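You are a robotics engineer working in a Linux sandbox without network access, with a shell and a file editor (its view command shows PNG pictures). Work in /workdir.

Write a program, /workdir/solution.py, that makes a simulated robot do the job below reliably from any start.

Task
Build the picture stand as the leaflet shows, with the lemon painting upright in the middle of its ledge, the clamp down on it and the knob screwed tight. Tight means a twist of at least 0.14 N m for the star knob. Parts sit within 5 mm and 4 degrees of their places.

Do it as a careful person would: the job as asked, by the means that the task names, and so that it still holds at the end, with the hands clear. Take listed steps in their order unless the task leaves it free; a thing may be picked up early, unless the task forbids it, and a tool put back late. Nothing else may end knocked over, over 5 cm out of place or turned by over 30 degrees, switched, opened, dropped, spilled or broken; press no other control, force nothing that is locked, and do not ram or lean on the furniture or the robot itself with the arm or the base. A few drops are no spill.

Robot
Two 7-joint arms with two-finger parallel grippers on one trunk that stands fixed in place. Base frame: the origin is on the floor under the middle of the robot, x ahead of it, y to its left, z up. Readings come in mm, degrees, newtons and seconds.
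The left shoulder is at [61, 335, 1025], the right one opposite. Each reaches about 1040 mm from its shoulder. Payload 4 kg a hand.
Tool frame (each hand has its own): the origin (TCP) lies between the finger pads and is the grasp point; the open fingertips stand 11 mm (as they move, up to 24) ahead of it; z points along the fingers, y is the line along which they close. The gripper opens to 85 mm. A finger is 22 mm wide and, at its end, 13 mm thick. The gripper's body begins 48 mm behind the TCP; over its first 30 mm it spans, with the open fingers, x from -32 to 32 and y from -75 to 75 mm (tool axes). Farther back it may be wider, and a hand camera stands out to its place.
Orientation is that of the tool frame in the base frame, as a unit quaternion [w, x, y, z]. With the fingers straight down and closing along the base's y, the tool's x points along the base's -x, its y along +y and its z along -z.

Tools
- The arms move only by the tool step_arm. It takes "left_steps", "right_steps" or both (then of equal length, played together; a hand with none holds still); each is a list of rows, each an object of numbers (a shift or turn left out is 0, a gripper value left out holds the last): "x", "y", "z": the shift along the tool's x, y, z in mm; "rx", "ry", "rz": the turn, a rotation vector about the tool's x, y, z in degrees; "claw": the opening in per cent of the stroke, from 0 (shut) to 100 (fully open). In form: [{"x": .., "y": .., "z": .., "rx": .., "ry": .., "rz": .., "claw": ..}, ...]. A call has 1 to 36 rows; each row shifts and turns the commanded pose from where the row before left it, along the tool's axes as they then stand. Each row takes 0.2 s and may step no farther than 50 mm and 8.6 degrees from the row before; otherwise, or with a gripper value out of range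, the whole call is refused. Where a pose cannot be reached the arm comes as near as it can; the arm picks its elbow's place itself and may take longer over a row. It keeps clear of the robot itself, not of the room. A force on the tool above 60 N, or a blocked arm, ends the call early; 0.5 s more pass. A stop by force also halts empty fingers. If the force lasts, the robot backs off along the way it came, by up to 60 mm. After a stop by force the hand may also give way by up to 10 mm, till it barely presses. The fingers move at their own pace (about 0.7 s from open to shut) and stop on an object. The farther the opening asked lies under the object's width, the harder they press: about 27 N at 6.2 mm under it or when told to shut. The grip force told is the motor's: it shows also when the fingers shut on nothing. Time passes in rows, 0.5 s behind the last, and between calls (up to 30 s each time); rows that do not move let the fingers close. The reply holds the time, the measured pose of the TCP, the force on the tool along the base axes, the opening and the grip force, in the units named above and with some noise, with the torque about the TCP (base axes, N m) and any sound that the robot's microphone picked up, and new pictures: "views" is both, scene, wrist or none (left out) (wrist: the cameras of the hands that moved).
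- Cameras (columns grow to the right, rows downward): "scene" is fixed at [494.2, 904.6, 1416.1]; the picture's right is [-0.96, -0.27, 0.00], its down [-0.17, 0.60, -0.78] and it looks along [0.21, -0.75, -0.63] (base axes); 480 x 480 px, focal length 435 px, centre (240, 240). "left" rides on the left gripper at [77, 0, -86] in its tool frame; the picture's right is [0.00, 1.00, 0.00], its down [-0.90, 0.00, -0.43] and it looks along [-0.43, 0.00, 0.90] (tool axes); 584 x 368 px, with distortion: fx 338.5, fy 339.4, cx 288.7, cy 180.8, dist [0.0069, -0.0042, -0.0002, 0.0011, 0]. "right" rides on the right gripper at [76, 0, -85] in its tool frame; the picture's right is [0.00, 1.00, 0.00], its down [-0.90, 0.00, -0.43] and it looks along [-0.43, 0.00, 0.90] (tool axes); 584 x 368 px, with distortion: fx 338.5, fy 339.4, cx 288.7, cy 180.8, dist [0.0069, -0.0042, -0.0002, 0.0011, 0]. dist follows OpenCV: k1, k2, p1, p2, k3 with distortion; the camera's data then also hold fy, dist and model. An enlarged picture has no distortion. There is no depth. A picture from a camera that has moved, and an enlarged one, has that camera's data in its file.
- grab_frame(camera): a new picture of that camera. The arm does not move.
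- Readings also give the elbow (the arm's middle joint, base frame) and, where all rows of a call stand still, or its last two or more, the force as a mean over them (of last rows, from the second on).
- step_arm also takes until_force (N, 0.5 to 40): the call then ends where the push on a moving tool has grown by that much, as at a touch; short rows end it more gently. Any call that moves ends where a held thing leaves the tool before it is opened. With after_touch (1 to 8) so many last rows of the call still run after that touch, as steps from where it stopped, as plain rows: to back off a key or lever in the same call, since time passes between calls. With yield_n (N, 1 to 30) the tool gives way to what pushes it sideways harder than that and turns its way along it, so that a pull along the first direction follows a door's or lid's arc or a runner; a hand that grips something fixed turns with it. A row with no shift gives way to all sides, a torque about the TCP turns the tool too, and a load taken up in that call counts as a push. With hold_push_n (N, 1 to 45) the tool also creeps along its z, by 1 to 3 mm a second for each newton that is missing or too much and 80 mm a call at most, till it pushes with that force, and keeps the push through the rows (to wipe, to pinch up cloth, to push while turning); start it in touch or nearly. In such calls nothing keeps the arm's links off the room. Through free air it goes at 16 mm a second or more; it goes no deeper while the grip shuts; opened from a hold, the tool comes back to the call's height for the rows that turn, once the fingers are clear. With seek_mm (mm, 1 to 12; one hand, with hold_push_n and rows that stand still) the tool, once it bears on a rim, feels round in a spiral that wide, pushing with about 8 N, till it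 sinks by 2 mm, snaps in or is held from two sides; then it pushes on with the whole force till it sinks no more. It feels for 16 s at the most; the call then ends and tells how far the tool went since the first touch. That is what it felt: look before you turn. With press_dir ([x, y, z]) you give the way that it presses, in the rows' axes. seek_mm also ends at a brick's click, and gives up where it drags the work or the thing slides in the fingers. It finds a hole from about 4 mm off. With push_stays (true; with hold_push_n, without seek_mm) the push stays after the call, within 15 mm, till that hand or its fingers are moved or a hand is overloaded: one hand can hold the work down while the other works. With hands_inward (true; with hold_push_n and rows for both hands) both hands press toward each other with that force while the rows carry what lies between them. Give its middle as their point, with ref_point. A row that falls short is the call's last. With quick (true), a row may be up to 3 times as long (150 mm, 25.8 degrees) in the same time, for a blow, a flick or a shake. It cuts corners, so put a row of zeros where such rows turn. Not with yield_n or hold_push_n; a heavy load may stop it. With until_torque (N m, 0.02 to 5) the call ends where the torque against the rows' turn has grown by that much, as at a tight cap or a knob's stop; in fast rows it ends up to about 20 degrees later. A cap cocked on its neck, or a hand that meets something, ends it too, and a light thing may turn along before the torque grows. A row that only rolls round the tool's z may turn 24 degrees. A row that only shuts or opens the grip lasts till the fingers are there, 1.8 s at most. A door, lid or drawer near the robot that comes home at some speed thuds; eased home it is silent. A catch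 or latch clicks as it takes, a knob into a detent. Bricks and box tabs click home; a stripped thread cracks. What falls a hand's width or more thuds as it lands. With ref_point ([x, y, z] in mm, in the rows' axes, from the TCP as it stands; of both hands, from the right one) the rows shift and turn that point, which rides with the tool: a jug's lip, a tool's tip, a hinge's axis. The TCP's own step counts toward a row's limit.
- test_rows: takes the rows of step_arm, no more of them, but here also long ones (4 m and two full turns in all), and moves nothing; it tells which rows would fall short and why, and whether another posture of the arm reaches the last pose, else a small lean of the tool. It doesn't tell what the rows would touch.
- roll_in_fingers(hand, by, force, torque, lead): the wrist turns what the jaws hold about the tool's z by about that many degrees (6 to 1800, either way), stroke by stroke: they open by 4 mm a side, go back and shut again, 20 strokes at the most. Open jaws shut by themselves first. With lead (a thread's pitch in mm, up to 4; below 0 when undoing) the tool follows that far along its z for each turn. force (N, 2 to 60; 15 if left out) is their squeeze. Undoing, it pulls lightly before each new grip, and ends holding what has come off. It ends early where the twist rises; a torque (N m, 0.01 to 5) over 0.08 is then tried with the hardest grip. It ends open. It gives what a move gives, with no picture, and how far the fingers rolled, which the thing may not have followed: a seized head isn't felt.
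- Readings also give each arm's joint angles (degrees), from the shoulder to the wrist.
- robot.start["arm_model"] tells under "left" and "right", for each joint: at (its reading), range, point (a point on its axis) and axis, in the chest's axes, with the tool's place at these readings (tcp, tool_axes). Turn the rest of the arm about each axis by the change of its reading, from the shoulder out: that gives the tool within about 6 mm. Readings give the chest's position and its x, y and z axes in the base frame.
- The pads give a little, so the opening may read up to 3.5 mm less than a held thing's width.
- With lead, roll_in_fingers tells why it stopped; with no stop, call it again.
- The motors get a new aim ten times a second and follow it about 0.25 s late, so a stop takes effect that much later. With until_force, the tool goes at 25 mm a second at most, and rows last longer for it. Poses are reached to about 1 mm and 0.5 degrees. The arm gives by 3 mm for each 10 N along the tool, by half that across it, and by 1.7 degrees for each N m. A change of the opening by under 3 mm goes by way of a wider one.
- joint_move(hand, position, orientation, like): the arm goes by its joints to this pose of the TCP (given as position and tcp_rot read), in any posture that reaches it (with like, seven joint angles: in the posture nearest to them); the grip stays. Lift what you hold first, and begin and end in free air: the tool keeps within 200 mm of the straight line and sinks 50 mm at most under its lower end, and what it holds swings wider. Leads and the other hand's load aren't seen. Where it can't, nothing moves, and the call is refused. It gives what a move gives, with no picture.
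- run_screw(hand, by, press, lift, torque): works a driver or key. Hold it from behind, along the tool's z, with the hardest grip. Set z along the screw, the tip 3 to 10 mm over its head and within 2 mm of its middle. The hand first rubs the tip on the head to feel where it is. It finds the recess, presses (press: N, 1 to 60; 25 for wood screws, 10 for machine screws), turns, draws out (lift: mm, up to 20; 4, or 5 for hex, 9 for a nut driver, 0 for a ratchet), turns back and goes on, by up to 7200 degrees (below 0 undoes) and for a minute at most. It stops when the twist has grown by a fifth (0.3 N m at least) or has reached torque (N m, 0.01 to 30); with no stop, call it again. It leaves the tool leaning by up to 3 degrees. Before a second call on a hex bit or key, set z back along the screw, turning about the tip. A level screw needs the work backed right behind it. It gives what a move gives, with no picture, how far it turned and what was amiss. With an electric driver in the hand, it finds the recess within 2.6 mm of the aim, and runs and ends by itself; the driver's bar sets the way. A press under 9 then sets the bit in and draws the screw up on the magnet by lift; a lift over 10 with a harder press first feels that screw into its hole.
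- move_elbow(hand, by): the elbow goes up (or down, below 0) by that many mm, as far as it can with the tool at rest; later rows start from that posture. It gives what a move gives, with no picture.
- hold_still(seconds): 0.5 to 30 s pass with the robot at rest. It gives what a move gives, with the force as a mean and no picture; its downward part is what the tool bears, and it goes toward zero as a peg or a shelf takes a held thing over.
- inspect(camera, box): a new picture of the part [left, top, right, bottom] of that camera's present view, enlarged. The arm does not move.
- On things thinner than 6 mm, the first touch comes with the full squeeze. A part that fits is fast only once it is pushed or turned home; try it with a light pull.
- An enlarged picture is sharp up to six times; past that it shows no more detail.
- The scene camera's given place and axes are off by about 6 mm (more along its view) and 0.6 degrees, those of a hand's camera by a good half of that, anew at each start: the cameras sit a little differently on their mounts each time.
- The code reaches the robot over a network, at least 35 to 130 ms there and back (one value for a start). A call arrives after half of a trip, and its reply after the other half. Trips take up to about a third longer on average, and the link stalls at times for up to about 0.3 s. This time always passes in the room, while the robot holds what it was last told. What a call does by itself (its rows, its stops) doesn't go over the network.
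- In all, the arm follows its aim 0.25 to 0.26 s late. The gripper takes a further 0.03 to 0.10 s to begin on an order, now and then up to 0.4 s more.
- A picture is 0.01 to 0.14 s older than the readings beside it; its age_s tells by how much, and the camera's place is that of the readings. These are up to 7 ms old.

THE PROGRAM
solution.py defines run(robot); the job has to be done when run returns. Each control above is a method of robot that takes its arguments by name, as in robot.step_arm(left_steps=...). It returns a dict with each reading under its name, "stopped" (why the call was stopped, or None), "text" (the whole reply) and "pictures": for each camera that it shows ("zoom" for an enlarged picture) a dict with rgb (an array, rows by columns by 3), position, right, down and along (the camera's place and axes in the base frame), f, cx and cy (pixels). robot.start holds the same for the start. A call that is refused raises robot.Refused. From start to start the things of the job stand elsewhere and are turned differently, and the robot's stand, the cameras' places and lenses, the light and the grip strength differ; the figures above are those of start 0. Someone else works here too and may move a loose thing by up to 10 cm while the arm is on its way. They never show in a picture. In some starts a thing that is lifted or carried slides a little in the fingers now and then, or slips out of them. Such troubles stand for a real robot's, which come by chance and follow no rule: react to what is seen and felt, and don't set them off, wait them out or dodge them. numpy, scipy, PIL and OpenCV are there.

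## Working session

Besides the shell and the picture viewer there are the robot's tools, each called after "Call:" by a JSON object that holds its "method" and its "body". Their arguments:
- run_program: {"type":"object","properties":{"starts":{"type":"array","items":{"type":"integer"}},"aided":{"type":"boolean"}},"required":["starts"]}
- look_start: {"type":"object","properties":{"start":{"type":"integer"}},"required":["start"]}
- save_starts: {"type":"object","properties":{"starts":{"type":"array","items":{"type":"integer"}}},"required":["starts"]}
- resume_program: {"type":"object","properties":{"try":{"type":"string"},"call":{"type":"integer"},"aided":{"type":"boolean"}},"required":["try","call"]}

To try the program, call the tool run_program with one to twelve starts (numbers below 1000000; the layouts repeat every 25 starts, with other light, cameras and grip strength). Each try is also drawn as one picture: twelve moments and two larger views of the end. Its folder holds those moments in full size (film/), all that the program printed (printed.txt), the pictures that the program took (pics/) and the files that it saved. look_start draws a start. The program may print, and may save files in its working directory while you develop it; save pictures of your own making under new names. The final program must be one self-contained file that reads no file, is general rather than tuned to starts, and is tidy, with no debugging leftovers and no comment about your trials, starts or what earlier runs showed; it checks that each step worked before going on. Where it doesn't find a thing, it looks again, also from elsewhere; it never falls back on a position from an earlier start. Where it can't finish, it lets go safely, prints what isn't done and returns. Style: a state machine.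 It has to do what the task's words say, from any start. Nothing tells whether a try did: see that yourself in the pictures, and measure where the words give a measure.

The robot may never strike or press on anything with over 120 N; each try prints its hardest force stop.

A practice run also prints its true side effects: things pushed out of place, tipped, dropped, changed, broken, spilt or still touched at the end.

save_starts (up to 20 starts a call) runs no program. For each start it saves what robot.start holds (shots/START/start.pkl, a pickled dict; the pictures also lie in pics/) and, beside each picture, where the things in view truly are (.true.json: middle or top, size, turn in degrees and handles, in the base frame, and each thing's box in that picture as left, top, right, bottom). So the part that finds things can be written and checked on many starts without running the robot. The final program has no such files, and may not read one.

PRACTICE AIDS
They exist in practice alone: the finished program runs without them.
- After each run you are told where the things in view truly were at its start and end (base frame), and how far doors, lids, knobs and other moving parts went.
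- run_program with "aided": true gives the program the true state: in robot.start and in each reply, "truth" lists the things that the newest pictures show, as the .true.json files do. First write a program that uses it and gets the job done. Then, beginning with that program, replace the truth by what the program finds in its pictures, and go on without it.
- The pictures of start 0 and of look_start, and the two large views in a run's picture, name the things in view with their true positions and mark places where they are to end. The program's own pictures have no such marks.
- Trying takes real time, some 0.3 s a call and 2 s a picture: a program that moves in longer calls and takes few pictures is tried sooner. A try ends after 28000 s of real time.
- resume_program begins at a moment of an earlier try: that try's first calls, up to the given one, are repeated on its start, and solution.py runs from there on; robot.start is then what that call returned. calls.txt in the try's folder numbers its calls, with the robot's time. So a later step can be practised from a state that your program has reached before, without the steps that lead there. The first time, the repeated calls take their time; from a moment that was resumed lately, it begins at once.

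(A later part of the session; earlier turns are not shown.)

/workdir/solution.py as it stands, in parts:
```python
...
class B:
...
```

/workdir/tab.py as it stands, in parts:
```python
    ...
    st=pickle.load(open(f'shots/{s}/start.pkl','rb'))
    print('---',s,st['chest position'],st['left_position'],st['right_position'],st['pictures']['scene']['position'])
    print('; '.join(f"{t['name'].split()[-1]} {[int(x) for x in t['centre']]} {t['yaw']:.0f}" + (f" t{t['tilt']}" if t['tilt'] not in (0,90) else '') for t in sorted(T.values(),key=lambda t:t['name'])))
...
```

View /workdir/runs/004_start0/film.png

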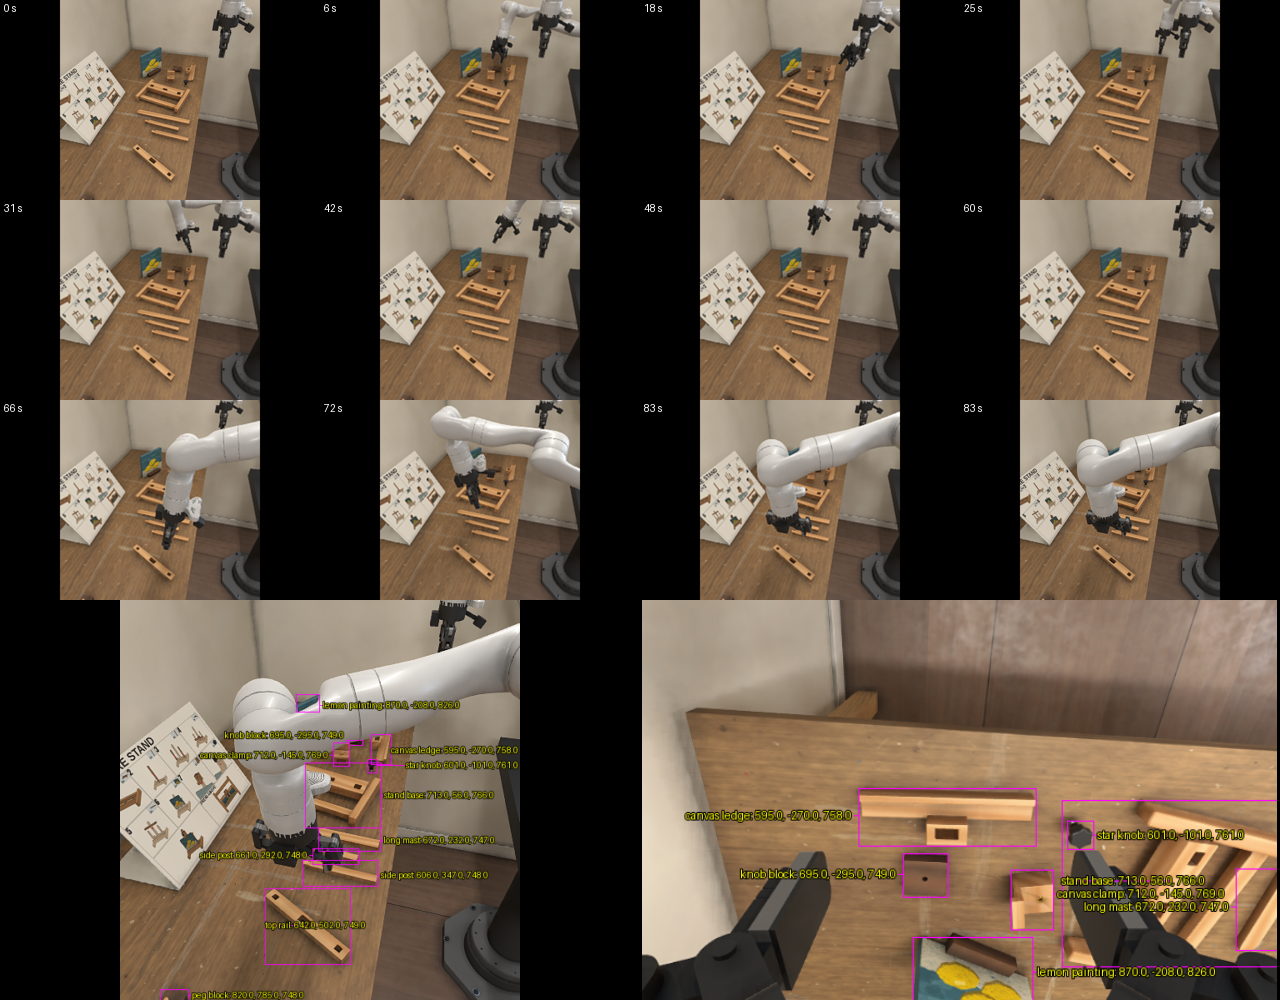

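```bash
cd /workdir; python3 - <<'E'
import pickle,numpy as np,json
np.set_printoptions(precision=1,suppress=True,linewidth=150)
def hit(s,u,v,z=740):
    p=pickle.load(open(f'shots/{s}/start.pkl','rb'))['pictures']['scene']
    d=p['along']+(u-p['cx'])/p['f']*p['right']+(v-p['cy'])/p['f']*p['down']
    return p['position']+d*(z-p['position'][2])/d[2]
print('s0 far corner',hit(0,172,117),'near corner',hit(0,357,137),'edge',hit(0,300,479),'leaf',hit(0,157,221),hit(0,69,348), hit(0,240,125))
print('s8',hit(8,231,48),hit(8,423,130))
print('s9',hit(9,644-480,111),hit(9,828-480,118))
print('s7',hit(7,1618-1440,126),hit(7,1800-1440,157))
print('s3',hit(3,1651-1440,88),hit(3,1812-1440,160))
print('s11',hit(11,1657-1440,128))
print('s5',hit(5,721-480,102),hit(5,935-480,158))
for s in range(12):
    print(s,[ (t['name'],t['centre'],t['size'],t['yaw']) for c in ['scene','left'] for t in json.load(open(f'shots/{s}/pics/000_{c}.true.json'))['things'] if t['name'].split()[-1] not in 'base mast post ledge rail painting clamp knob' and t['name']!='knob block'])
E
```

```text
s0 far corner [1174.1 -562.7  740. ] near corner [ 479.7 -576.1  740. ] edge [484.2 611.2 740. ] leaf [952.   74.6 740. ] [945.  495.1 740. ] [ 903.5 -562.4  740. ]
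s8 [1208.8 -591.   740. ] [ 489.8 -548.2  740. ]
s9 [1238.2 -533.5  740. ] [ 534.8 -642.3  740. ]
s7 [1159.6 -461.2  740. ] [ 486.4 -457.9  740. ]
s3 [1236.6 -669.3  740. ] [ 536.3 -669.6  740. ]
s11 [1160.8 -677.1  740. ]
s5 [1185.4 -644.3  740. ] [ 514.4 -684.2  740. ]
0 []
1 [('painting rest', [828.0, -186.0, 751.0], [120.0, 70.0, 22.0], -87.0), ('painting rest', [828.0, -186.0, 751.0], [120.0, 70.0, 22.0], -87.0)]
2 []
3 []
4 []
5 []
6 []
7 []
8 []
9 []
10 []
11 [('painting rest', [841.0, -236.0, 751.0], [120.0, 70.0, 22.0], -82.0), ('painting rest', [841.0, -236.0, 751.0], [120.0, 70.0, 22.0], -82.0)]
```

```bash
cd /workdir; cat > dev/a_geom.py <<'E'
import itertools

import cv2
import numpy as np
from scipy import ndimage
from scipy.spatial.transform import Rotation

HANDS = ("left", "right")
EX, EY, EZ = np.eye(3)


# ---------------------------------------------------------------- geometry

def unit(v):
    v = np.asarray(v, float)
    return v / (np.linalg.norm(v, axis=-1, keepdims=True) + 1e-12)


def rot(axis, degrees=1.0):
    """Rotation by the vector axis * degrees."""
    return Rotation.from_rotvec(np.radians(np.asarray(axis, float) * degrees)).as_matrix()


def rotvec(R):
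    return np.degrees(Rotation.from_matrix(R).as_rotvec())


def frame(p=(0, 0, 0), R=None):
    T = np.eye(4)
    T[:3, 3] = p
    if R is not None:
        T[:3, :3] = R
    return T


def turn(axis, degrees):
    return frame(R=rot(axis, degrees))


def shift(x=0.0, y=0.0, z=0.0):
    return frame((x, y, z))


def moved(T, d):
    """T displaced by the base-frame vector d."""
    return frame(T[:3, 3] + d, T[:3, :3])


def inv(T):
    return frame(-T[:3, :3].T @ T[:3, 3], T[:3, :3].T)


def apply(T, points):
    return np.asarray(points, float) @ T[:3, :3].T + T[:3, 3]


def tool_frame(p, along, closing):
    z = unit(along)
    y = unit(closing - z * (z @ closing))
    return frame(p, np.stack([np.cross(y, z), y, z], 1))


def difference(A, B):
    """Distance in mm and angle in degrees between two poses."""
    return (np.linalg.norm(A[:3, 3] - B[:3, 3]),
            np.linalg.norm(rotvec(A[:3, :3].T @ B[:3, :3])))


def between(A, B, t):
    w = rotvec(A[:3, :3].T @ B[:3, :3])
    return frame(A[:3, 3] + t * (B[:3, 3] - A[:3, 3]), A[:3, :3] @ rot(w, t))


def heading(T):
    return np.degrees(np.arctan2(T[1, 0], T[0, 0]))


def wrap(degrees):
    return (degrees + 180.0) % 360.0 - 180.0


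E
cat > dev/b_kin.py <<'E'
# -------------------------------------------------------------- kinematics

def spin(angle, about_z):
    c, s = np.cos(angle), np.sin(angle)
    R = np.zeros(angle.shape + (3, 3))
    i, j, k = (0, 1, 2) if about_z else (2, 0, 1)
    R[..., i, i] = R[..., j, j] = c
    R[..., j, i], R[..., i, j], R[..., k, k] = s, -s, 1.0
    return R


def euler_zyz(R, sign):
    b = sign * np.arccos(np.clip(R[:, 2, 2], -1, 1))
    a = np.arctan2(sign * R[:, 1, 2], sign * R[:, 0, 2])
    c = np.arctan2(sign * R[:, 2, 1], -sign * R[:, 2, 0])
    return a, b, c


class Kinematics:
    """A z-y-z-y-z-y-z arm; its spare freedom is the elbow's swivel angle."""

    def __init__(self, model, chest):
        T, points, axes = np.eye(4), [], []
        for p, a, at in zip(model["point"], model["axis"], model["at"]):
            points.append(apply(T, p))
            axes.append(T[:3, :3] @ unit(a))
            R = rot(unit(a), -at)
            T = T @ frame(np.array(p) - R @ p, R)
        points = np.array(points + [apply(T, model["tcp"])]) + chest
        self.root, self.links = points[0], np.diff(points, axis=0)
        self.sign = np.array([np.sign(a[1] + a[2]) for a in axes])
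        self.tool = np.round(T[:3, :3] @ np.array(model["tool_axes"]).T)
        self.low, self.high = np.array(model["range"], float).T
        self.shoulder = np.array([*points[0, :2], points[1, 2]])
        self.upper, self.fore, self.hand = np.diff(points[[1, 3, 5, 7], 2])

    def forward(self, q, with_axes=False):
        """Tool poses (n, 4, 4) and joint points (n, 8, 3) for joint angles (n, 7)."""
        th = np.radians(np.atleast_2d(q)) * self.sign
        R = np.eye(3)
        points, axes = [np.tile(self.root, (len(th), 1))], []
        for i in range(7):
            R = R @ spin(th[:, i], i % 2 == 0)
            axes.append(R[:, :, 2 - i % 2] * self.sign[i])
            points.append(points[-1] + R @ self.links[i])
        T = np.tile(np.eye(4), (len(th), 1, 1))
        T[:, :3, :3], T[:, :3, 3] = R @ self.tool, points[-1]
        points = np.stack(points, 1)
        return (T, points, np.stack(axes, 1)) if with_axes else (T, points)

    def swivel_axes(self, wrist):
        u = unit(wrist - self.shoulder)
        up = unit(EZ - u * u[:, 2:])
        return u, up, np.cross(u, up)

    def swivel(self, q):
        points = self.forward(q)[1]
        _, up, side = self.swivel_axes(points[:, 5])
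        e = points[:, 3] - self.shoulder
        return np.degrees(np.arctan2((e * side).sum(1), (e * up).sum(1)))

    def inverse(self, T, swivel, flip):
        """Joint angles for poses (n, 4, 4), swivels and wrist flips; nan where out of reach."""
        psi = np.radians(swivel)[:, None]
        R = T[:, :3, :3] @ self.tool.T
        aim = T[:, :3, 3].copy()
        for _ in range(3):
            wrist = aim - self.hand * R[:, :, 2]
            d = np.linalg.norm(wrist - self.shoulder, axis=1, keepdims=True)
            d = np.clip(d, 150.0, self.upper + self.fore - 0.5)
            u, up, side = self.swivel_axes(wrist)
            a = (d * d + self.upper ** 2 - self.fore ** 2) / (2 * d)
            elbow = a * u + np.sqrt(self.upper ** 2 - a * a) * (np.cos(psi) * up + np.sin(psi) * side)
            z3, z5 = unit(elbow), unit(d * u - elbow)
            y = unit(np.cross(z3, z5))
            R3 = np.stack([np.cross(y, z3), y, z3], 2)
            bend = np.arccos(np.clip((z3 * z5).sum(1), -1, 1))
            R4 = R3 @ spin(bend, False)
            th = np.stack([*euler_zyz(R3, 1.0), bend,
                           *euler_zyz(R4.transpose(0, 2, 1) @ R, flip)], 1)
            q = np.degrees(th) * self.sign
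            miss = T[:, :3, 3] - self.forward(q)[0][:, :3, 3]
            aim += miss
        q[np.linalg.norm(miss, axis=1) > 3.0] = np.nan
        return q

    def margin(self, q):
        """Degrees to the nearest joint limit; a nearly straight elbow counts as one."""
        low = self.low + np.array([0, 0, 0, 12, 0, 0, 0])
        return np.nan_to_num(np.minimum(q - low, self.high - q).min(-1), nan=-99.0)

    def jacobian(self, q):
        T, points, axes = self.forward(q, True)
        lever = np.cross(axes, T[:, None, :3, 3] - points[:, :7])
        return np.concatenate([lever, axes * 300.0], 2).transpose(0, 2, 1)


E
cat dev/a_geom.py dev/b_kin.py > solution.py; cat >> solution.py <<'E'
import pickle
np.set_printoptions(precision=2,suppress=True,linewidth=170)
def pose(r,h):
    q=r[h+'_tcp_rot']; return frame(r[h+'_position'],Rotation.from_quat(q[1:]+q[:1]).as_matrix())
def run(robot):
    K={h:Kinematics(robot.start['arm_model'][h],np.array(robot.start['chest position'])) for h in HANDS}
    log=[]
    def show(tag,r,h,T=None):
        q=np.array(r[h+'_joint angles']); P=pose(r,h)
        e=(P[:3,3]-T[:3,3], rotvec(P[:3,:3]@T[:3,:3].T)) if T is not None else P[:3,3]
        print(tag,r['t'],r['stopped'],q,'sw',K[h].swivel(q),e,r[h+'_ft_force'])
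        log.append((tag,h,{k:v for k,v in r.items() if k!='pictures'}))
    def jm(h,T,sw,flip=1):
        q=K[h].inverse(T[None],np.array([sw]),np.array([flip]))[0]
        print('want',q)
        qq=Rotation.from_matrix(T[:3,:3]).as_quat()
        try:
            r=robot.joint_move(hand=h,position=T[:3,3].tolist(),orientation=[qq[3],*qq[:3]],like=q.tolist())
        except robot.Refused as e:
            print('refused',e); return
        show('jm',r,h,T); return r
    D=np.diag([-1.,1,-1])
    h='left'
    T=frame([500,300,1000],rot(EZ,60)@D)
    for sw in [0,30,-40]:
        r=jm(h,T,sw)
        if sw==0: print(r['text'])
        for i in range(3): show('hold',robot.hold_still(seconds=0.5),h,T)
        r=robot.step_arm(left_steps=[{}]*3); show('zero',r,h,T)
        r=robot.step_arm(left_steps=[dict(z=-20)]*5); show('up',r,h,T@shift(z=-100))
        r=robot.step_arm(left_steps=[dict(z=20)]*5); show('down',r,h,T)
        r=robot.step_arm(left_steps=[dict(x=20)]*5); show('x',r,h,T@shift(x=100))
        r=robot.step_arm(left_steps=[dict(x=-20)]*5); show('-x',r,h,T)
        r=robot.step_arm(left_steps=[dict(z=0.5)]*1); show('small',r,h,T@shift(z=.5))
        r=robot.step_arm(left_steps=[dict(z=-0.5)]*1); show('small',r,h,T)
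    print(r['text'])
    T=tool_frame([650,50,1000],[1,0,-.2],-EY)
    for sw,fl in [(0,1),(-30,1),(-30,-1),(-60,-1)]:
        if jm(h,T,sw,fl) is None: continue
        r=robot.step_arm(left_steps=[dict(x=20)]*5); show('x',r,h,T@shift(x=100))
        r=robot.step_arm(left_steps=[dict(x=-20)]*5); show('-x',r,h,T)
    for i in range(3):
        p=robot.grab_frame(camera='left')['pictures']['left']; r=robot.hold_still(seconds=1); P=pose(r,h)
        print(p['position'],apply(inv(P),p['position']),P[:3,:3].T@p['along']*100,P[:3,3],r[h+'_tcp_rot'])
    pickle.dump(log,open('log.pkl','wb'))
E
```

```text
(no output)
```

Call:
{"method": "run_program", "body": {"starts": [0]}}

```text
start 0: the program ran to its end; ended at 98 s after 51 calls; force stops 0; side effects: none; picture: runs/005_start0/film.png
truly, at the start (base frame, mm): stand base middle [713.0, 56.0, 766.0], turned -11.0 degrees; long mast middle [672.0, 232.0, 747.0], turned -92.0 degrees; side post middle [661.0, 292.0, 748.0], turned -95.0 degrees; side post middle [606.0, 347.0, 748.0], turned -92.0 degrees; canvas ledge middle [595.0, -270.0, 758.0], turned -88.0 degrees; top rail middle [642.0, 502.0, 749.0], turned -27.0 degrees; lemon painting middle [870.0, -208.0, 826.0], turned -115.0 degrees; canvas clamp middle [712.0, -145.0, 769.0], turned 10.0 degrees; star knob middle [601.0, -101.0, 761.0], turned 94.0 degrees; knob block middle [695.0, -295.0, 749.0], turned -90.0 degrees
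truly, at the end (base frame, mm): stand base middle [713.0, 56.0, 766.0], turned -11.0 degrees; long mast middle [672.0, 232.0, 747.0], turned -92.0 degrees; side post middle [661.0, 292.0, 748.0], turned -95.0 degrees; side post middle [606.0, 347.0, 748.0], turned -92.0 degrees; canvas ledge middle [595.0, -270.0, 758.0], turned -88.0 degrees; top rail middle [642.0, 502.0, 749.0], turned -27.0 degrees; lemon painting middle [870.0, -208.0, 826.0], turned -115.0 degrees; canvas clamp middle [712.0, -145.0, 769.0], turned 10.0 degrees; star knob middle [601.0, -101.0, 761.0], turned 94.0 degrees; painting rest middle [870.0, -208.0, 751.0], turned -115.0 degrees; knob block middle [695.0, -295.0, 749.0], turned -90.0 degrees
n about the tool's z of: [120.0, -290.0]
chest position: [0.2, -0.0, 1024.8]
chest axes: [[1.0, 0.0, 0.0], [0.0, 1.0, 0.0], [0.0, 0.0, 1.0]]
want [  44.25   40.02    0.    115.55  129.21   62.02 -160.92]
jm 61.8 None [  42.    40.3   -3.3  115.2  129.    63.7 -159.3] sw [-3.3] (array([ 0.5, -0.3, -0.3]), array([ 0.09, -0.03,  0.07])) [0.2, 0.8, 0.4]
x 63.4 None [  41.    29.2   -2.2  108.8  121.3   52.  -143.6] sw [-2.29] (array([-0.81, -0.1 , -0.36]), array([ 0.1 , -0.03,  0.23])) [-0.4, -1.0, 0.4]
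-x 64.9 None [  42.    40.2   -3.2  115.6  129.2   63.8 -159.6] sw [-3.22] (array([-0.8,  0.9,  0.2]), array([ 0.09, -0.11,  0.07])) [-0.1, 0.2, 0.0]
want [  16.51   48.84  -41.48  114.5   133.85   83.43 -141.63]
jm 67.4 None [  16.7   48.7  -41.2  114.4  133.6   83.2 -141.8] sw [-30.76] (array([ 0. ,  0.4, -0.4]), array([-0.07,  0.14,  0.09])) [0.3, -0.4, -0.2]
x 69.0 None [  12.4   37.6  -45.1  107.6  125.4   71.4 -129.2] sw [-27.8] (array([-0.51, -0.8 ,  0.34]), array([0.02, 0.14, 0.16])) [-0.3, 0.1, -0.6]
-x 70.5 None [  17.    48.6  -40.7  114.5  133.7   83.1 -142.1] sw [-30.38] (array([-0.2,  0.3, -0.6]), array([-0.07, -0.03,  0.09])) [0.4, 0.1, 0.0]
want [ 16.45  48.86 -41.46 114.56 -46.07 -83.44  38.31]
jm 84.6 None [ 15.5  49.5 -43.1 114.3 -45.9 -84.3  39.1] sw [-32.44] (array([ 0.5, -0.4,  0.4]), array([-0.31,  0.14,  0.19])) [-0.3, 0.2, 0.0]
x 86.2 None [ 10.5  38.7 -47.9 108.  -53.8 -72.9  51.3] sw [-29.94] (array([-0.61,  1.6 , -1.16]), array([-0.31,  0.14,  0.19])) [-0.3, -0.3, 0.5]
-x 87.8 None [ 15.5  49.6 -43.3 114.6 -45.8 -84.6  39.1] sw [-32.62] (array([-0.8,  0.1,  0.7]), array([-0.16, -0.03,  0.02])) [0.1, -0.8, 0.1]
want [   3.4    66.89  -70.04  114.13  -34.28 -102.16   59.37]
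jm 89.5 None [  4.7  63.3 -65.6 114.3 -36.9 -99.1  55.2] sw [-55.48] (array([-0.2,  0.7, -0.2]), array([ 0.  , -0.03,  0.  ])) [-0.4, -0.3, 0.2]
x 91.1 None [  0.1  54.  -73.7 107.7 -45.  -90.6  66.1] sw [-54.73] (array([-1.31, -0.1 , -0.56]), array([ 0.  , -0.03,  0.  ])) [1.0, 0.7, -0.1]
-x 92.7 None [  5.1  63.3 -65.  114.4 -36.8 -99.2  54.7] sw [-55.07] (array([-1.1, -0.3, -1.5]), array([ 0.07, -0.19, -0.09])) [1.0, 0.4, 0.0]
[ 579.    50.3 1089.6] [ 75.33  -0.2  -86.  ] [-42.87   0.12  90.35] [648.6  50.1 998.9] [0.0, 0.773, 0.0, 0.634]
[ 578.6   50.5 1090. ] [ 75.74  -0.4  -86.49] [-42.97   0.1   90.3 ] [648.6  50.1 998.8] [0.0, 0.773, 0.0, 0.634]
[ 578.7   50.5 1090. ] [ 75.76  -0.4  -86.39] [-42.98   0.1   90.3 ] [648.6  50.1 998.8] [0.0, 0.773, 0.0, 0.634]
```

```bash
cd /workdir; grep -v '^right\|^chest' runs/005_start0/printed.txt | cut -c1-220
```

```text
want [  3.73  20.34  -0.    90.09   0.    69.57 116.27]
jm 2.3 None [  3.9  20.5   0.1  89.9   0.   69.8 116.3] sw [-1.28] (array([ 0. ,  0. , -0.2]), array([0.14, 0.21, 0.  ])) [-0.4, 0.4, -0.3]
t: 2.3
left_position: [500.0, 300.0, 999.8]
left_tcp_rot: [-0.001, -0.5, 0.866, 0.002]
left_ft_force: [-0.4, 0.4, -0.3]
left_ft_torque: [0.01, -0.01, 0.03]
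left_finger_gap: 84.9
left_gripper_force: 0.0
left_joint angles: [3.9, 20.5, 0.1, 89.9, 0.0, 69.8, 116.3]
left_elbow: [207.6, 323.4, 1419.9]
hold 3.4 None [  3.9  20.4   0.1  90.    0.1  69.7 116.3] sw [-1.28] (array([ 0. , -0.1, -0.1]), array([ 0.1 ,  0.06, -0.1 ])) [0.2, -0.4, -0.3]
hold 4.4 None [  3.9  20.5   0.1  90.    0.1  69.7 116.3] sw [-1.28] (array([ 0. , -0.1, -0.1]), array([ 0.1 ,  0.06, -0.1 ])) [-1.0, 0.8, 0.1]
hold 5.5 None [  3.9  20.4   0.1  90.    0.1  69.7 116.3] sw [-1.28] (array([ 0. , -0.1, -0.1]), array([ 0.1 ,  0.06, -0.1 ])) [0.1, 0.8, 0.2]
zero 6.7 None [  3.9  20.5   0.1  90.    0.1  69.7 116.3] sw [-1.28] (array([ 0. , -0.1, -0.1]), array([ 0.1 ,  0.06, -0.1 ])) [-0.1, 0.0, 0.4]
up 8.2 None [  3.6  17.9  -0.4  74.8   0.2  87.4 116.1] sw [-1.68] (array([ 1.8, -0.6,  1.4]), array([ 0.1 ,  0.06, -0.1 ])) [-0.2, 0.0, -0.6]
down 9.8 None [  4.2  20.5   0.7  90.   -0.1  69.7 116.6] sw [-1.03] (array([-0.2,  0.7, -0.7]), array([ 0.14,  0.21, -0.1 ])) [0.2, -1.0, -0.3]
x 11.4 None [ 14.2  16.1  -3.   96.3   1.1  67.7 102.6] sw [-2.25] (array([-0.6,  0.9, -0.1]), array([ 0.26,  0.02, -0.1 ])) [0.2, 0.3, -0.2]
-x 12.9 None [  3.3  20.5  -0.4  90.    0.2  69.7 116.3] sw [-1.48] (array([ 0. ,  1.3, -0.1]), array([-0.06,  0.1 , -0.1 ])) [-0.3, -0.2, 0.0]
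small 13.7 None [  3.4  20.4  -0.4  90.    0.3  69.7 116.2] sw [-1.48] (array([-0.2,  0.5,  0.4]), array([ 0.1 ,  0.06, -0.1 ])) [-0.3, 0.5, 0.2]
small 14.6 None [  3.4  20.4  -0.4  90.    0.3  69.7 116.2] sw [-1.48] (array([-0.2,  0.5, -0.1]), array([ 0.1 ,  0.06, -0.1 ])) [0.5, 0.7, 0.2]
want [ 43.3   28.34  60.82  91.55 -25.38  75.22 141.21]
jm 17.9 None [ 41.7  27.7  58.   91.2 -24.   74.9 139.6] sw [27.51] (array([0.4, 0.4, 0.2]), array([-0.02,  0.26,  0.26])) [0.0, 0.1, -0.3]
hold 18.9 None [ 41.7  27.7  58.   91.2 -24.   74.9 139.6] sw [27.51] (array([0.3, 0.4, 0. ]), array([-0.02,  0.26,  0.26])) [0.7, 0.6, -0.5]
hold 20.0 None [ 41.7  27.7  58.   91.2 -24.   74.9 139.6] sw [27.51] (array([0.3, 0.4, 0. ]), array([-0.02,  0.26,  0.26])) [0.2, -0.3, -0.3]
hold 21.1 None [ 41.7  27.7  58.   91.2 -24.   74.9 139.6] sw [27.51] (array([0.3, 0.4, 0. ]), array([-0.02,  0.26,  0.26])) [0.0, -1.1, 0.6]
zero 22.2 None [ 41.7  27.7  58.   91.2 -24.   74.9 139.6] sw [27.51] (array([0.3, 0.4, 0. ]), array([-0.02,  0.26,  0.26])) [-0.2, 0.0, 0.0]
up 23.8 None [ 41.8  23.7  60.1  76.7 -20.4  90.8 136. ] sw [27.26] (array([0.1, 0. , 0.9]), array([ 0.06, -0.1 , -0.16])) [0.2, 0.2, 0.3]
down 25.4 None [ 42.2  27.6  58.8  91.5 -24.2  74.8 140.4] sw [27.77] (array([-1. ,  1.5,  0.7]), array([ 0.04,  0.16, -0.16])) [-0.1, 0.6, 0.5]
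x 27.0 None [ 59.8  23.   61.   97.4 -20.9  72.1 126. ] sw [24.45] (array([ 0.8, -0.8,  2. ]), array([ 0.06, -0.1 , -0.16])) [0.3, 0.4, 0.6]
-x 28.6 None [ 41.7  27.6  57.8  91.4 -23.9  74.6 139.9] sw [27.33] (array([ 0.5,  0. , -0.9]), array([-0.06,  0.1 , -0.25])) [-0.9, 0.2, -0.1]
small 29.3 None [ 41.9  27.5  57.9  91.5 -23.9  74.4 139.9] sw [27.29] (array([ 0.5, -0.2, -0.3]), array([ 0.  ,  0.  , -0.25])) [0.3, 0.1, 0.0]
small 30.1 None [ 41.9  27.5  57.9  91.5 -23.9  74.4 139.9] sw [27.29] (array([ 0.5, -0.2, -0.7]), array([ 0.  ,  0.  , -0.25])) [0.4, 0.4, 0.1]
want [-36.41  36.12 -68.38  88.62  33.99  78.6   84.96]
jm 36.5 None [-36.5  36.2 -68.4  88.6  34.   78.5  85.2] sw [-40.79] (array([0. , 0.2, 0. ]), array([-0.1 , -0.06, -0.25])) [-0.1, 0.2, -0.1]
hold 37.6 None [-36.5  36.1 -68.4  88.6  34.   78.5  85.2] sw [-40.71] (array([0. , 0.1, 0.1]), array([-0.1 , -0.06, -0.25])) [-0.2, 0.1, -0.2]
hold 38.6 None [-36.5  36.1 -68.4  88.6  34.   78.5  85.2] sw [-40.71] (array([-0.1,  0.1,  0.1]), array([-0.06,  0.1 , -0.25])) [-0.7, 0.8, -0.4]
hold 39.7 None [-36.5  36.1 -68.4  88.6  34.   78.5  85.2] sw [-40.71] (array([0. , 0.1, 0.1]), array([ 0.  ,  0.  , -0.25])) [-0.3, 0.2, 0.3]
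zero 40.9 None [-36.5  36.1 -68.4  88.6  34.   78.5  85.2] sw [-40.71] (array([-0.1,  0. ,  0.1]), array([ 0.  ,  0.  , -0.25])) [-0.2, 0.1, 0.9]
up 42.5 None [-34.9  31.7 -69.9  73.8  29.6  93.5  90.6] sw [-40.67] (array([ 1.8,  0.4, -0.6]), array([-0.14, -0.21, -0.25])) [0.1, 0.0, 1.1]
down 44.0 None [-35.9  36.  -67.7  88.4  33.6  78.5  85.5] sw [-40.31] (array([ 0.8, -1.3, -0.3]), array([ 0.1 ,  0.06, -0.25])) [-0.1, 0.6, 0.7]
x 45.6 None [-27.7  31.3 -69.1  94.6  30.3  75.4  73.6] sw [-36.27] (array([ 0.5, -0.3,  1.5]), array([ 0.21, -0.14, -0.1 ])) [1.0, -0.9, 0.0]
-x 47.2 None [-36.5  36.2 -68.4  88.6  33.9  78.6  85.2] sw [-40.79] (array([ 0. ,  0.3, -0.3]), array([-0.06,  0.1 , -0.1 ])) [0.2, 0.2, -0.4]
small 48.0 None [-36.4  36.2 -68.3  88.8  34.1  78.4  85. ] sw [-40.71] (array([-0.1,  0.1, -0.8]), array([ 0. ,  0. , -0.1])) [-0.2, -0.1, 1.3]
small 48.8 None [-36.4  36.1 -68.4  88.7  34.   78.5  85.1] sw [-40.7] (array([-0.1,  0.2, -0.3]), array([ 0. ,  0. , -0.1])) [0.4, 0.3, 1.1]
t: 48.8
left_position: [499.9, 300.2, 999.7]
left_tcp_rot: [0.0, -0.499, 0.866, 0.0]
left_ft_force: [0.4, 0.3, 1.1]
left_ft_torque: [-0.04, -0.03, 0.01]
left_finger_gap: 84.9
left_gripper_force: 0.0
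left_joint angles: [-36.4, 36.1, -68.4, 88.7, 34.0, 78.5, 85.1]
left_elbow: [252.1, 480.3, 1367.4]
left joints allow a turn about the tool's z of: [120.0, -290.0]
want [  44.25   40.02    0.    115.55  129.21   62.02 -160.92]
jm 61.8 None [  42.    40.3   -3.3  115.2  129.    63.7 -159.3] sw [-3.3] (array([ 0.5, -0.3, -0.3]), array([ 0.09, -0.03,  0.07])) [0.2, 0.8, 0.4]
x 63.4 None [  41.    29.2   -2.2  108.8  121.3   52.  -143.6] sw [-2.29] (array([-0.81, -0.1 , -0.36]), array([ 0.1 , -0.03,  0.23])) [-0.4, -1.0, 0.4]
-x 64.9 None [  42.    40.2   -3.2  115.6  129.2   63.8 -159.6] sw [-3.22] (array([-0.8,  0.9,  0.2]), array([ 0.09, -0.11,  0.07])) [-0.1, 0.2, 0.0]
want [  16.51   48.84  -41.48  114.5   133.85   83.43 -141.63]
jm 67.4 None [  16.7   48.7  -41.2  114.4  133.6   83.2 -141.8] sw [-30.76] (array([ 0. ,  0.4, -0.4]), array([-0.07,  0.14,  0.09])) [0.3, -0.4, -0.2]
x 69.0 None [  12.4   37.6  -45.1  107.6  125.4   71.4 -129.2] sw [-27.8] (array([-0.51, -0.8 ,  0.34]), array([0.02, 0.14, 0.16])) [-0.3, 0.1, -0.6]
-x 70.5 None [  17.    48.6  -40.7  114.5  133.7   83.1 -142.1] sw [-30.38] (array([-0.2,  0.3, -0.6]), array([-0.07, -0.03,  0.09])) [0.4, 0.1, 0.0]
want [ 16.45  48.86 -41.46 114.56 -46.07 -83.44  38.31]
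jm 84.6 None [ 15.5  49.5 -43.1 114.3 -45.9 -84.3  39.1] sw [-32.44] (array([ 0.5, -0.4,  0.4]), array([-0.31,  0.14,  0.19])) [-0.3, 0.2, 0.0]
x 86.2 None [ 10.5  38.7 -47.9 108.  -53.8 -72.9  51.3] sw [-29.94] (array([-0.61,  1.6 , -1.16]), array([-0.31,  0.14,  0.19])) [-0.3, -0.3, 0.5]
-x 87.8 None [ 15.5  49.6 -43.3 114.6 -45.8 -84.6  39.1] sw [-32.62] (array([-0.8,  0.1,  0.7]), array([-0.16, -0.03,  0.02])) [0.1, -0.8, 0.1]
want [   3.4    66.89  -70.04  114.13  -34.28 -102.16   59.37]
jm 89.5 None [  4.7  63.3 -65.6 114.3 -36.9 -99.1  55.2] sw [-55.48] (array([-0.2,  0.7, -0.2]), array([ 0.  , -0.03,  0.  ])) [-0.4, -0.3, 0.2]
x 91.1 None [  0.1  54.  -73.7 107.7 -45.  -90.6  66.1] sw [-54.73] (array([-1.31, -0.1 , -0.56]), array([ 0.  , -0.03,  0.  ])) [1.0, 0.7, -0.1]
-x 92.7 None [  5.1  63.3 -65.  114.4 -36.8 -99.2  54.7] sw [-55.07] (array([-1.1, -0.3, -1.5]), array([ 0.07, -0.19, -0.09])) [1.0, 0.4, 0.0]
[ 579.    50.3 1089.6] [ 75.33  -0.2  -86.  ] [-42.87   0.12  90.35] [648.6  50.1 998.9] [0.0, 0.773, 0.0, 0.634]
[ 578.6   50.5 1090. ] [ 75.74  -0.4  -86.49] [-42.97   0.1   90.3 ] [648.6  50.1 998.8] [0.0, 0.773, 0.0, 0.634]
[ 578.7   50.5 1090. ] [ 75.76  -0.4  -86.39] [-42.98   0.1   90.3 ] [648.6  50.1 998.8] [0.0, 0.773, 0.0, 0.634]
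```

```bash
cd /workdir; python3 - <<'E'
import pickle,numpy as np
np.set_printoptions(precision=2,suppress=True,linewidth=150)
D=pickle.load(open('runs/004_start0/log.pkl','rb'))
for h in ['right','left']:
    L=[l for l in D['log'] if l['h']==h]
    A=np.concatenate([np.c_[l['R'],np.eye(3)] for l in L]); b=np.concatenate([l['full']['position']-l['p'] for l in L])
    x=np.linalg.lstsq(A,b,rcond=None)[0]; print(x); print((A@x-b).reshape(-1,3).T)
    x=np.linalg.lstsq(A[:,:3],b,rcond=None)[0]; print(x); print((A[:,:3]@x-b).reshape(-1,3).T)
    print(np.array([l['full']['position']-l['zoom']['position'] for l in L]).T)
for s in range(12):
  st=pickle.load(open(f'shots/{s}/start.pkl','rb'))
  print([st['pictures'][h]['position']-st[h+'_position'] for h in ['left','right']],[st['pictures'][h]['along']*100 for h in ['left','right']],[np.array(st['arm_model'][h]['tcp'])+st['chest position']-st[h+'_position'] for h in ['left','right']])
E
```

```text
[ 76.33  -0.06 -84.57   0.96   0.91  -0.57]
[[-0.16 -0.07 -0.07 -0.07 -0.07 -0.06 -0.05  0.26  0.06 -0.09 -0.04 -0.   -0.02  0.13 -0.17  0.01  0.04  0.39]
 [ 0.03 -0.03 -0.03 -0.03 -0.03 -0.07 -0.13 -0.21  0.06  0.03  0.01  0.02  0.05  0.09 -0.01  0.    0.19  0.08]
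 [-0.15  0.01 -0.09 -0.09 -0.09  0.02 -0.14  0.31  0.17  0.12 -0.11 -0.02  0.24 -0.25 -0.15 -0.04  0.03  0.22]]
[ 75.21   0.24 -83.89]
[[-0.   -0.39 -0.39 -0.39 -0.39 -0.03 -0.44  0.46 -0.27 -0.49 -0.45 -0.42  0.35  0.16 -0.14  0.03 -0.01 -0.03]
 [-0.59  0.18  0.18  0.18  0.18 -0.07 -0.38 -0.83 -0.34 -0.01 -0.04 -0.02 -0.8   0.03 -0.07 -0.05  0.13  0.28]
 [-0.26  0.23  0.13  0.13  0.13  0.56 -0.59  0.28 -0.32 -0.17 -0.4  -0.3   0.66  0.04  0.14  0.24  0.11  0.28]]
[[0. 0. 0. 0. 0. 0. 0. 0. 0. 0. 0. 0. 0. 0. 0. 0. 0. 0.]
 [0. 0. 0. 0. 0. 0. 0. 0. 0. 0. 0. 0. 0. 0. 0. 0. 0. 0.]
 [0. 0. 0. 0. 0. 0. 0. 0. 0. 0. 0. 0. 0. 0. 0. 0. 0. 0.]]
[ 76.64  -0.25 -84.79  -0.42   0.7    0.45]
[[ 0.08 -0.06  0.04  0.04 -0.02 -0.08]
 [ 0.26  0.05 -0.49  0.1  -0.21  0.29]
 [-0.36  0.14  0.17  0.09 -0.02 -0.02]]
[ 76.7    0.38 -85.28]
[[ 0.41  0.26  0.38  0.38 -0.23 -0.3 ]
 [ 0.19 -0.02 -0.55  0.04 -0.83 -0.33]
 [-0.33  0.18  0.2   0.11  0.02  0.02]]
[[ 0.   0.   0.   0.   0.   0. ]
 [ 0.   0.   0.  -0.1  0.  -0.1]
 [ 0.   0.   0.   0.   0.   0. ]]
[array([-77.2,   0.4,  85.2]), array([-75.4,   0.7,  84. ])] [array([ 43.05,  -0.04, -90.26]), array([ 43.08,  -0.01, -90.24])] [array([ 0.2,  0. , -0. ]), array([ 0.2,  0. , -0. ])]
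[array([-76.1,  -0.3,  85.5]), array([-77.1,  -1. ,  85.7])] [array([ 42.92,   0.01, -90.32]), array([ 43.05,   0.04, -90.27])] [array([-0. ,  0.1,  0.1]), array([-0.1,  0.1,  0.2])]
[array([-77.2,  -0.4,  85. ]), array([-77.8,   0.3,  85.5])] [array([ 43.41,   0.06, -90.09]), array([ 43.19,   0.16, -90.19])] [array([ 0. , -0.2,  0. ]), array([ 0.3, -0.2,  0.1])]
[array([-76.8,   0.5,  85.5]), array([-75.9,   0. ,  85.4])] [array([ 42.96,  -0.1 , -90.3 ]), array([ 43.06,  -0.09, -90.25])] [array([-0.1,  0.2,  0. ]), array([ 0.3,  0.4, -0.1])]
[array([-76.3,   0.4,  85.2]), array([-75.8,  -0.7,  85.6])] [array([ 42.97,   0.05, -90.3 ]), array([ 42.99,   0.02, -90.29])] [array([0.2, 0.2, 0.1]), array([0.4, 0.2, 0.3])]
[array([-76.4,   0.2,  84.5]), array([-76. ,  -0.1,  85.4])] [array([ 43.17,   0.06, -90.2 ]), array([ 43.24,   0.13, -90.17])] [array([-0.1, -0.1, -0.2]), array([ 0. ,  0.3, -0.4])]
[array([-77. ,   0.5,  85.4]), array([-75.7,   0. ,  85.3])] [array([ 43.03,  -0.02, -90.27]), array([ 43.13,  -0.05, -90.21])] [array([-0.1,  0.2, -0.1]), array([ 0.1,  0. , -0.1])]
[array([-77.2,  -0.3,  85.1]), array([-77.6,   1. ,  85. ])] [array([ 43.11,   0.08, -90.23]), array([ 43.08,   0.1 , -90.25])] [array([-0.1, -0.1, -0.2]), array([ 0. ,  0. , -0.5])]
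[array([-77. ,  -0.3,  85.1]), array([-77.3,   0.5,  85.5])] [array([ 43.13,  -0.12, -90.22]), array([ 43.21,  -0.06, -90.19])] [array([ 0.2, -0.1, -0.1]), array([0.1, 0. , 0. ])]
[array([-76.5,  -0.2,  85.2]), array([-77.4,  -0.7,  85.5])] [array([ 43.14,  -0.16, -90.22]), array([ 43.23,  -0.13, -90.17])] [array([ 0. , -0.1, -0.1]), array([ 0.1, -0.1,  0. ])]
[array([-77.1,  -0.3,  85. ]), array([-78. ,   0.3,  85.2])] [array([ 43.02,  -0.08, -90.27]), array([ 42.97,  -0.  , -90.3 ])] [array([-0.4,  0.1,  0.1]), array([-0.2,  0.1,  0. ])]
[array([-77. ,  -0.5,  85.3]), array([-77.7,   0.6,  85.3])] [array([ 42.99,   0.21, -90.29]), array([ 43.12,   0.16, -90.22])] [array([-0.1, -0.3,  0. ]), array([-0.3, -0.2, -0.1])]
```

```bash
cd /workdir; cat dev/a_geom.py dev/b_kin.py > solution.py; cat >> solution.py <<'E'
import pickle,time
np.set_printoptions(precision=2,suppress=True,linewidth=170)
def pose(r,h):
    q=r[h+'_tcp_rot']; return frame(r[h+'_position'],Rotation.from_quat(q[1:]+q[:1]).as_matrix())
def run(robot):
    K={h:Kinematics(robot.start['arm_model'][h],np.array(robot.start['chest position'])) for h in HANDS}
    log=[]; st={'r':robot.start}
    def jm(h,T):
        sw=np.tile(np.arange(-40,41,10.),2); fl=np.repeat([1,-1],9)
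        q=K[h].inverse(np.tile(T,(18,1,1)),sw,fl)
        c=np.abs(q-st['r'][h+'_joint angles']).max(1)+np.abs(sw)+1000*(K[h].margin(q)<5)
        q=q[np.nanargmin(c)]
        qq=Rotation.from_matrix(T[:3,:3]).as_quat()
        t=time.time()
        try:
            st['r']=robot.joint_move(hand=h,position=T[:3,3].tolist(),orientation=[qq[3],*qq[:3]],like=q.tolist())
            print(h,q,st['r']['t'],st['r']['stopped'],time.time()-t)
        except robot.Refused as e:
            print('refused',e,q)
    def shot():
        st['r']=robot.hold_still(seconds=0.5)
        t=time.time()
        p=robot.grab_frame(camera='left')['pictures']['left']; print('pic',time.time()-t)
        log.append((p,{k:v for k,v in st['r'].items() if k!='pictures'}))
    D=np.diag([-1.,1,-1])
    MOUNT=frame([76.8,0,-85.3],np.array([[0,1,0],[-.9026,0,-.4305],[-.4305,0,.9026]]).T)
    def cam(p,target,up=EZ):
        z=unit(np.array(target,float)-p); x=unit(np.cross(up,z))
        return frame(p,np.stack([x,np.cross(z,x),z],1))@inv(MOUNT)
    jm('left',frame([500,350,1100],D))
    jm('right',frame([480,-100,1000],D))
    jm('left',cam([480,350,1130],[480,-100,1130]))
    shot()
    st['r']=robot.step_arm(right_steps=[dict(rz=22.5)]*4); shot()
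    st['r']=robot.step_arm(right_steps=[dict(claw=30)]); shot()
    st['r']=robot.step_arm(right_steps=[dict(claw=0)]); shot()
    jm('left',cam([620,480,1150],[0,-100,950])); shot()
    pickle.dump(log,open('log.pkl','wb'))
E
```

```text
(no output)
```

Call:
{"method": "run_program", "body": {"starts": [0]}}

```text
start 0: the program crashed; ended at 24 s after 14 calls; force stops 0; side effects: none; picture: runs/006_start0/film.png
truly, at the start (base frame, mm): stand base middle [713.0, 56.0, 766.0], turned -11.0 degrees; long mast middle [672.0, 232.0, 747.0], turned -92.0 degrees; side post middle [661.0, 292.0, 748.0], turned -95.0 degrees; side post middle [606.0, 347.0, 748.0], turned -92.0 degrees; canvas ledge middle [595.0, -270.0, 758.0], turned -88.0 degrees; top rail middle [642.0, 502.0, 749.0], turned -27.0 degrees; lemon painting middle [870.0, -208.0, 826.0], turned -115.0 degrees; canvas clamp middle [712.0, -145.0, 769.0], turned 10.0 degrees; star knob middle [601.0, -101.0, 761.0], turned 94.0 degrees; knob block middle [695.0, -295.0, 749.0], turned -90.0 degrees
truly, at the end (base frame, mm): stand base middle [713.0, 56.0, 766.0], turned -11.0 degrees; long mast middle [672.0, 232.0, 747.0], turned -92.0 degrees; side post middle [661.0, 292.0, 748.0], turned -95.0 degrees; side post middle [606.0, 347.0, 748.0], turned -92.0 degrees; canvas ledge middle [595.0, -270.0, 758.0], turned -88.0 degrees; top rail middle [642.0, 502.0, 749.0], turned -27.0 degrees; lemon painting middle [870.0, -208.0, 826.0], turned -115.0 degrees; canvas clamp middle [712.0, -145.0, 769.0], turned 10.0 degrees; star knob middle [601.0, -101.0, 761.0], turned 94.0 degrees; knob block middle [695.0, -295.0, 749.0], turned -90.0 degrees
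left [-30.21  22.51 -42.88  74.48  15.11  88.68 169.22] 2.5 None 2.3150851726531982
right [  6.11  29.8  -36.56  81.58  17.89  74.47 136.19] 3.9 None 1.1577446460723877
left [ -24.37   23.49   -0.     87.89  123.13 -100.94  120.24] 15.7 None 8.367760181427002
pic 1.440971851348877
pic 1.1807520389556885
pic 1.0727641582489014
pic 1.2339503765106201
Traceback (most recent call last):
  File "solution.py", line 215, in run
    jm('left',cam([620,480,1150],[0,-100,950])); shot()
    ~~^^^^^^^^^^^^^^^^^^^^^^^^^^^^^^^^^^^^^^^^^
  File "solution.py", line 190, in jm
    q=q[np.nanargmin(c)]
        ~~~~~~~~~~~~^^^
ValueError: All-NaN slice encountered
```

```bash
cd /workdir; cat runs/006_start0/printed.txt; python3 - <<'E'
import pickle,numpy as np,cv2
exec(open('dev/a_geom.py').read())
L=pickle.load(open('runs/006_start0/log.pkl','rb'))
ims=[]
for p,r in L[:3]:
    q=r['right_tcp_rot']; T=frame(r['right_position'],Rotation.from_quat(q[1:]+q[:1]).as_matrix())
    ax=0 if abs(T[0,0])>.9 else 1
    u,v=np.meshgrid(np.arange(-130,130,.5),np.arange(-400,50,.5))
    P=np.zeros(u.shape+(3,));P[...,ax]=u;P[...,2]=v
    d=apply(T,P)-p['position'];z=d@p['along']
    im=cv2.remap(p['rgb'],(p['cx']+p['f']*(d@p['right'])/z-.5).astype('f'),(p['cy']+p['fy']*(d@p['down'])/z-.5).astype('f'),cv2.INTER_CUBIC)
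    for a in range(-100,101,50): cv2.line(im,(260+2*a,0),(260+2*a,900),(0,200,0),1)
    for a in range(-400,50,50): cv2.line(im,(0,800+2*a),(520,800+2*a),(0,200,0),1);cv2.putText(im,str(a),(2,800+2*a),0,.5,(255,0,0))
    ims.append(im)
M=np.concatenate(ims,1)
x=np.zeros((368,M.shape[1],3),'uint8');x[:,:584]=L[-1][0]['rgb'][::-1,::-1];x[:,584:1168]=L[-2][0]['rgb'][::-1,::-1]
cv2.imwrite('/tmp/m.png',np.concatenate([M,x])[...,::-1])
E
```

```text
left [-30.21  22.51 -42.88  74.48  15.11  88.68 169.22] 2.5 None 2.3150851726531982
right [  6.11  29.8  -36.56  81.58  17.89  74.47 136.19] 3.9 None 1.1577446460723877
left [ -24.37   23.49   -0.     87.89  123.13 -100.94  120.24] 15.7 None 8.367760181427002
pic 1.440971851348877
pic 1.1807520389556885
pic 1.0727641582489014
pic 1.2339503765106201
Traceback (most recent call last):
  File "solution.py", line 215, in run
    jm('left',cam([620,480,1150],[0,-100,950])); shot()
    ~~^^^^^^^^^^^^^^^^^^^^^^^^^^^^^^^^^^^^^^^^^
  File "solution.py", line 190, in jm
    q=q[np.nanargmin(c)]
        ~~~~~~~~~~~~^^^
ValueError: All-NaN slice encounteredTraceback (most recent call last):
  File "<stdin>", line 3, in <module>
FileNotFoundError: [Errno 2] No such file or directory: 'runs/006_start0/log.pkl'
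```

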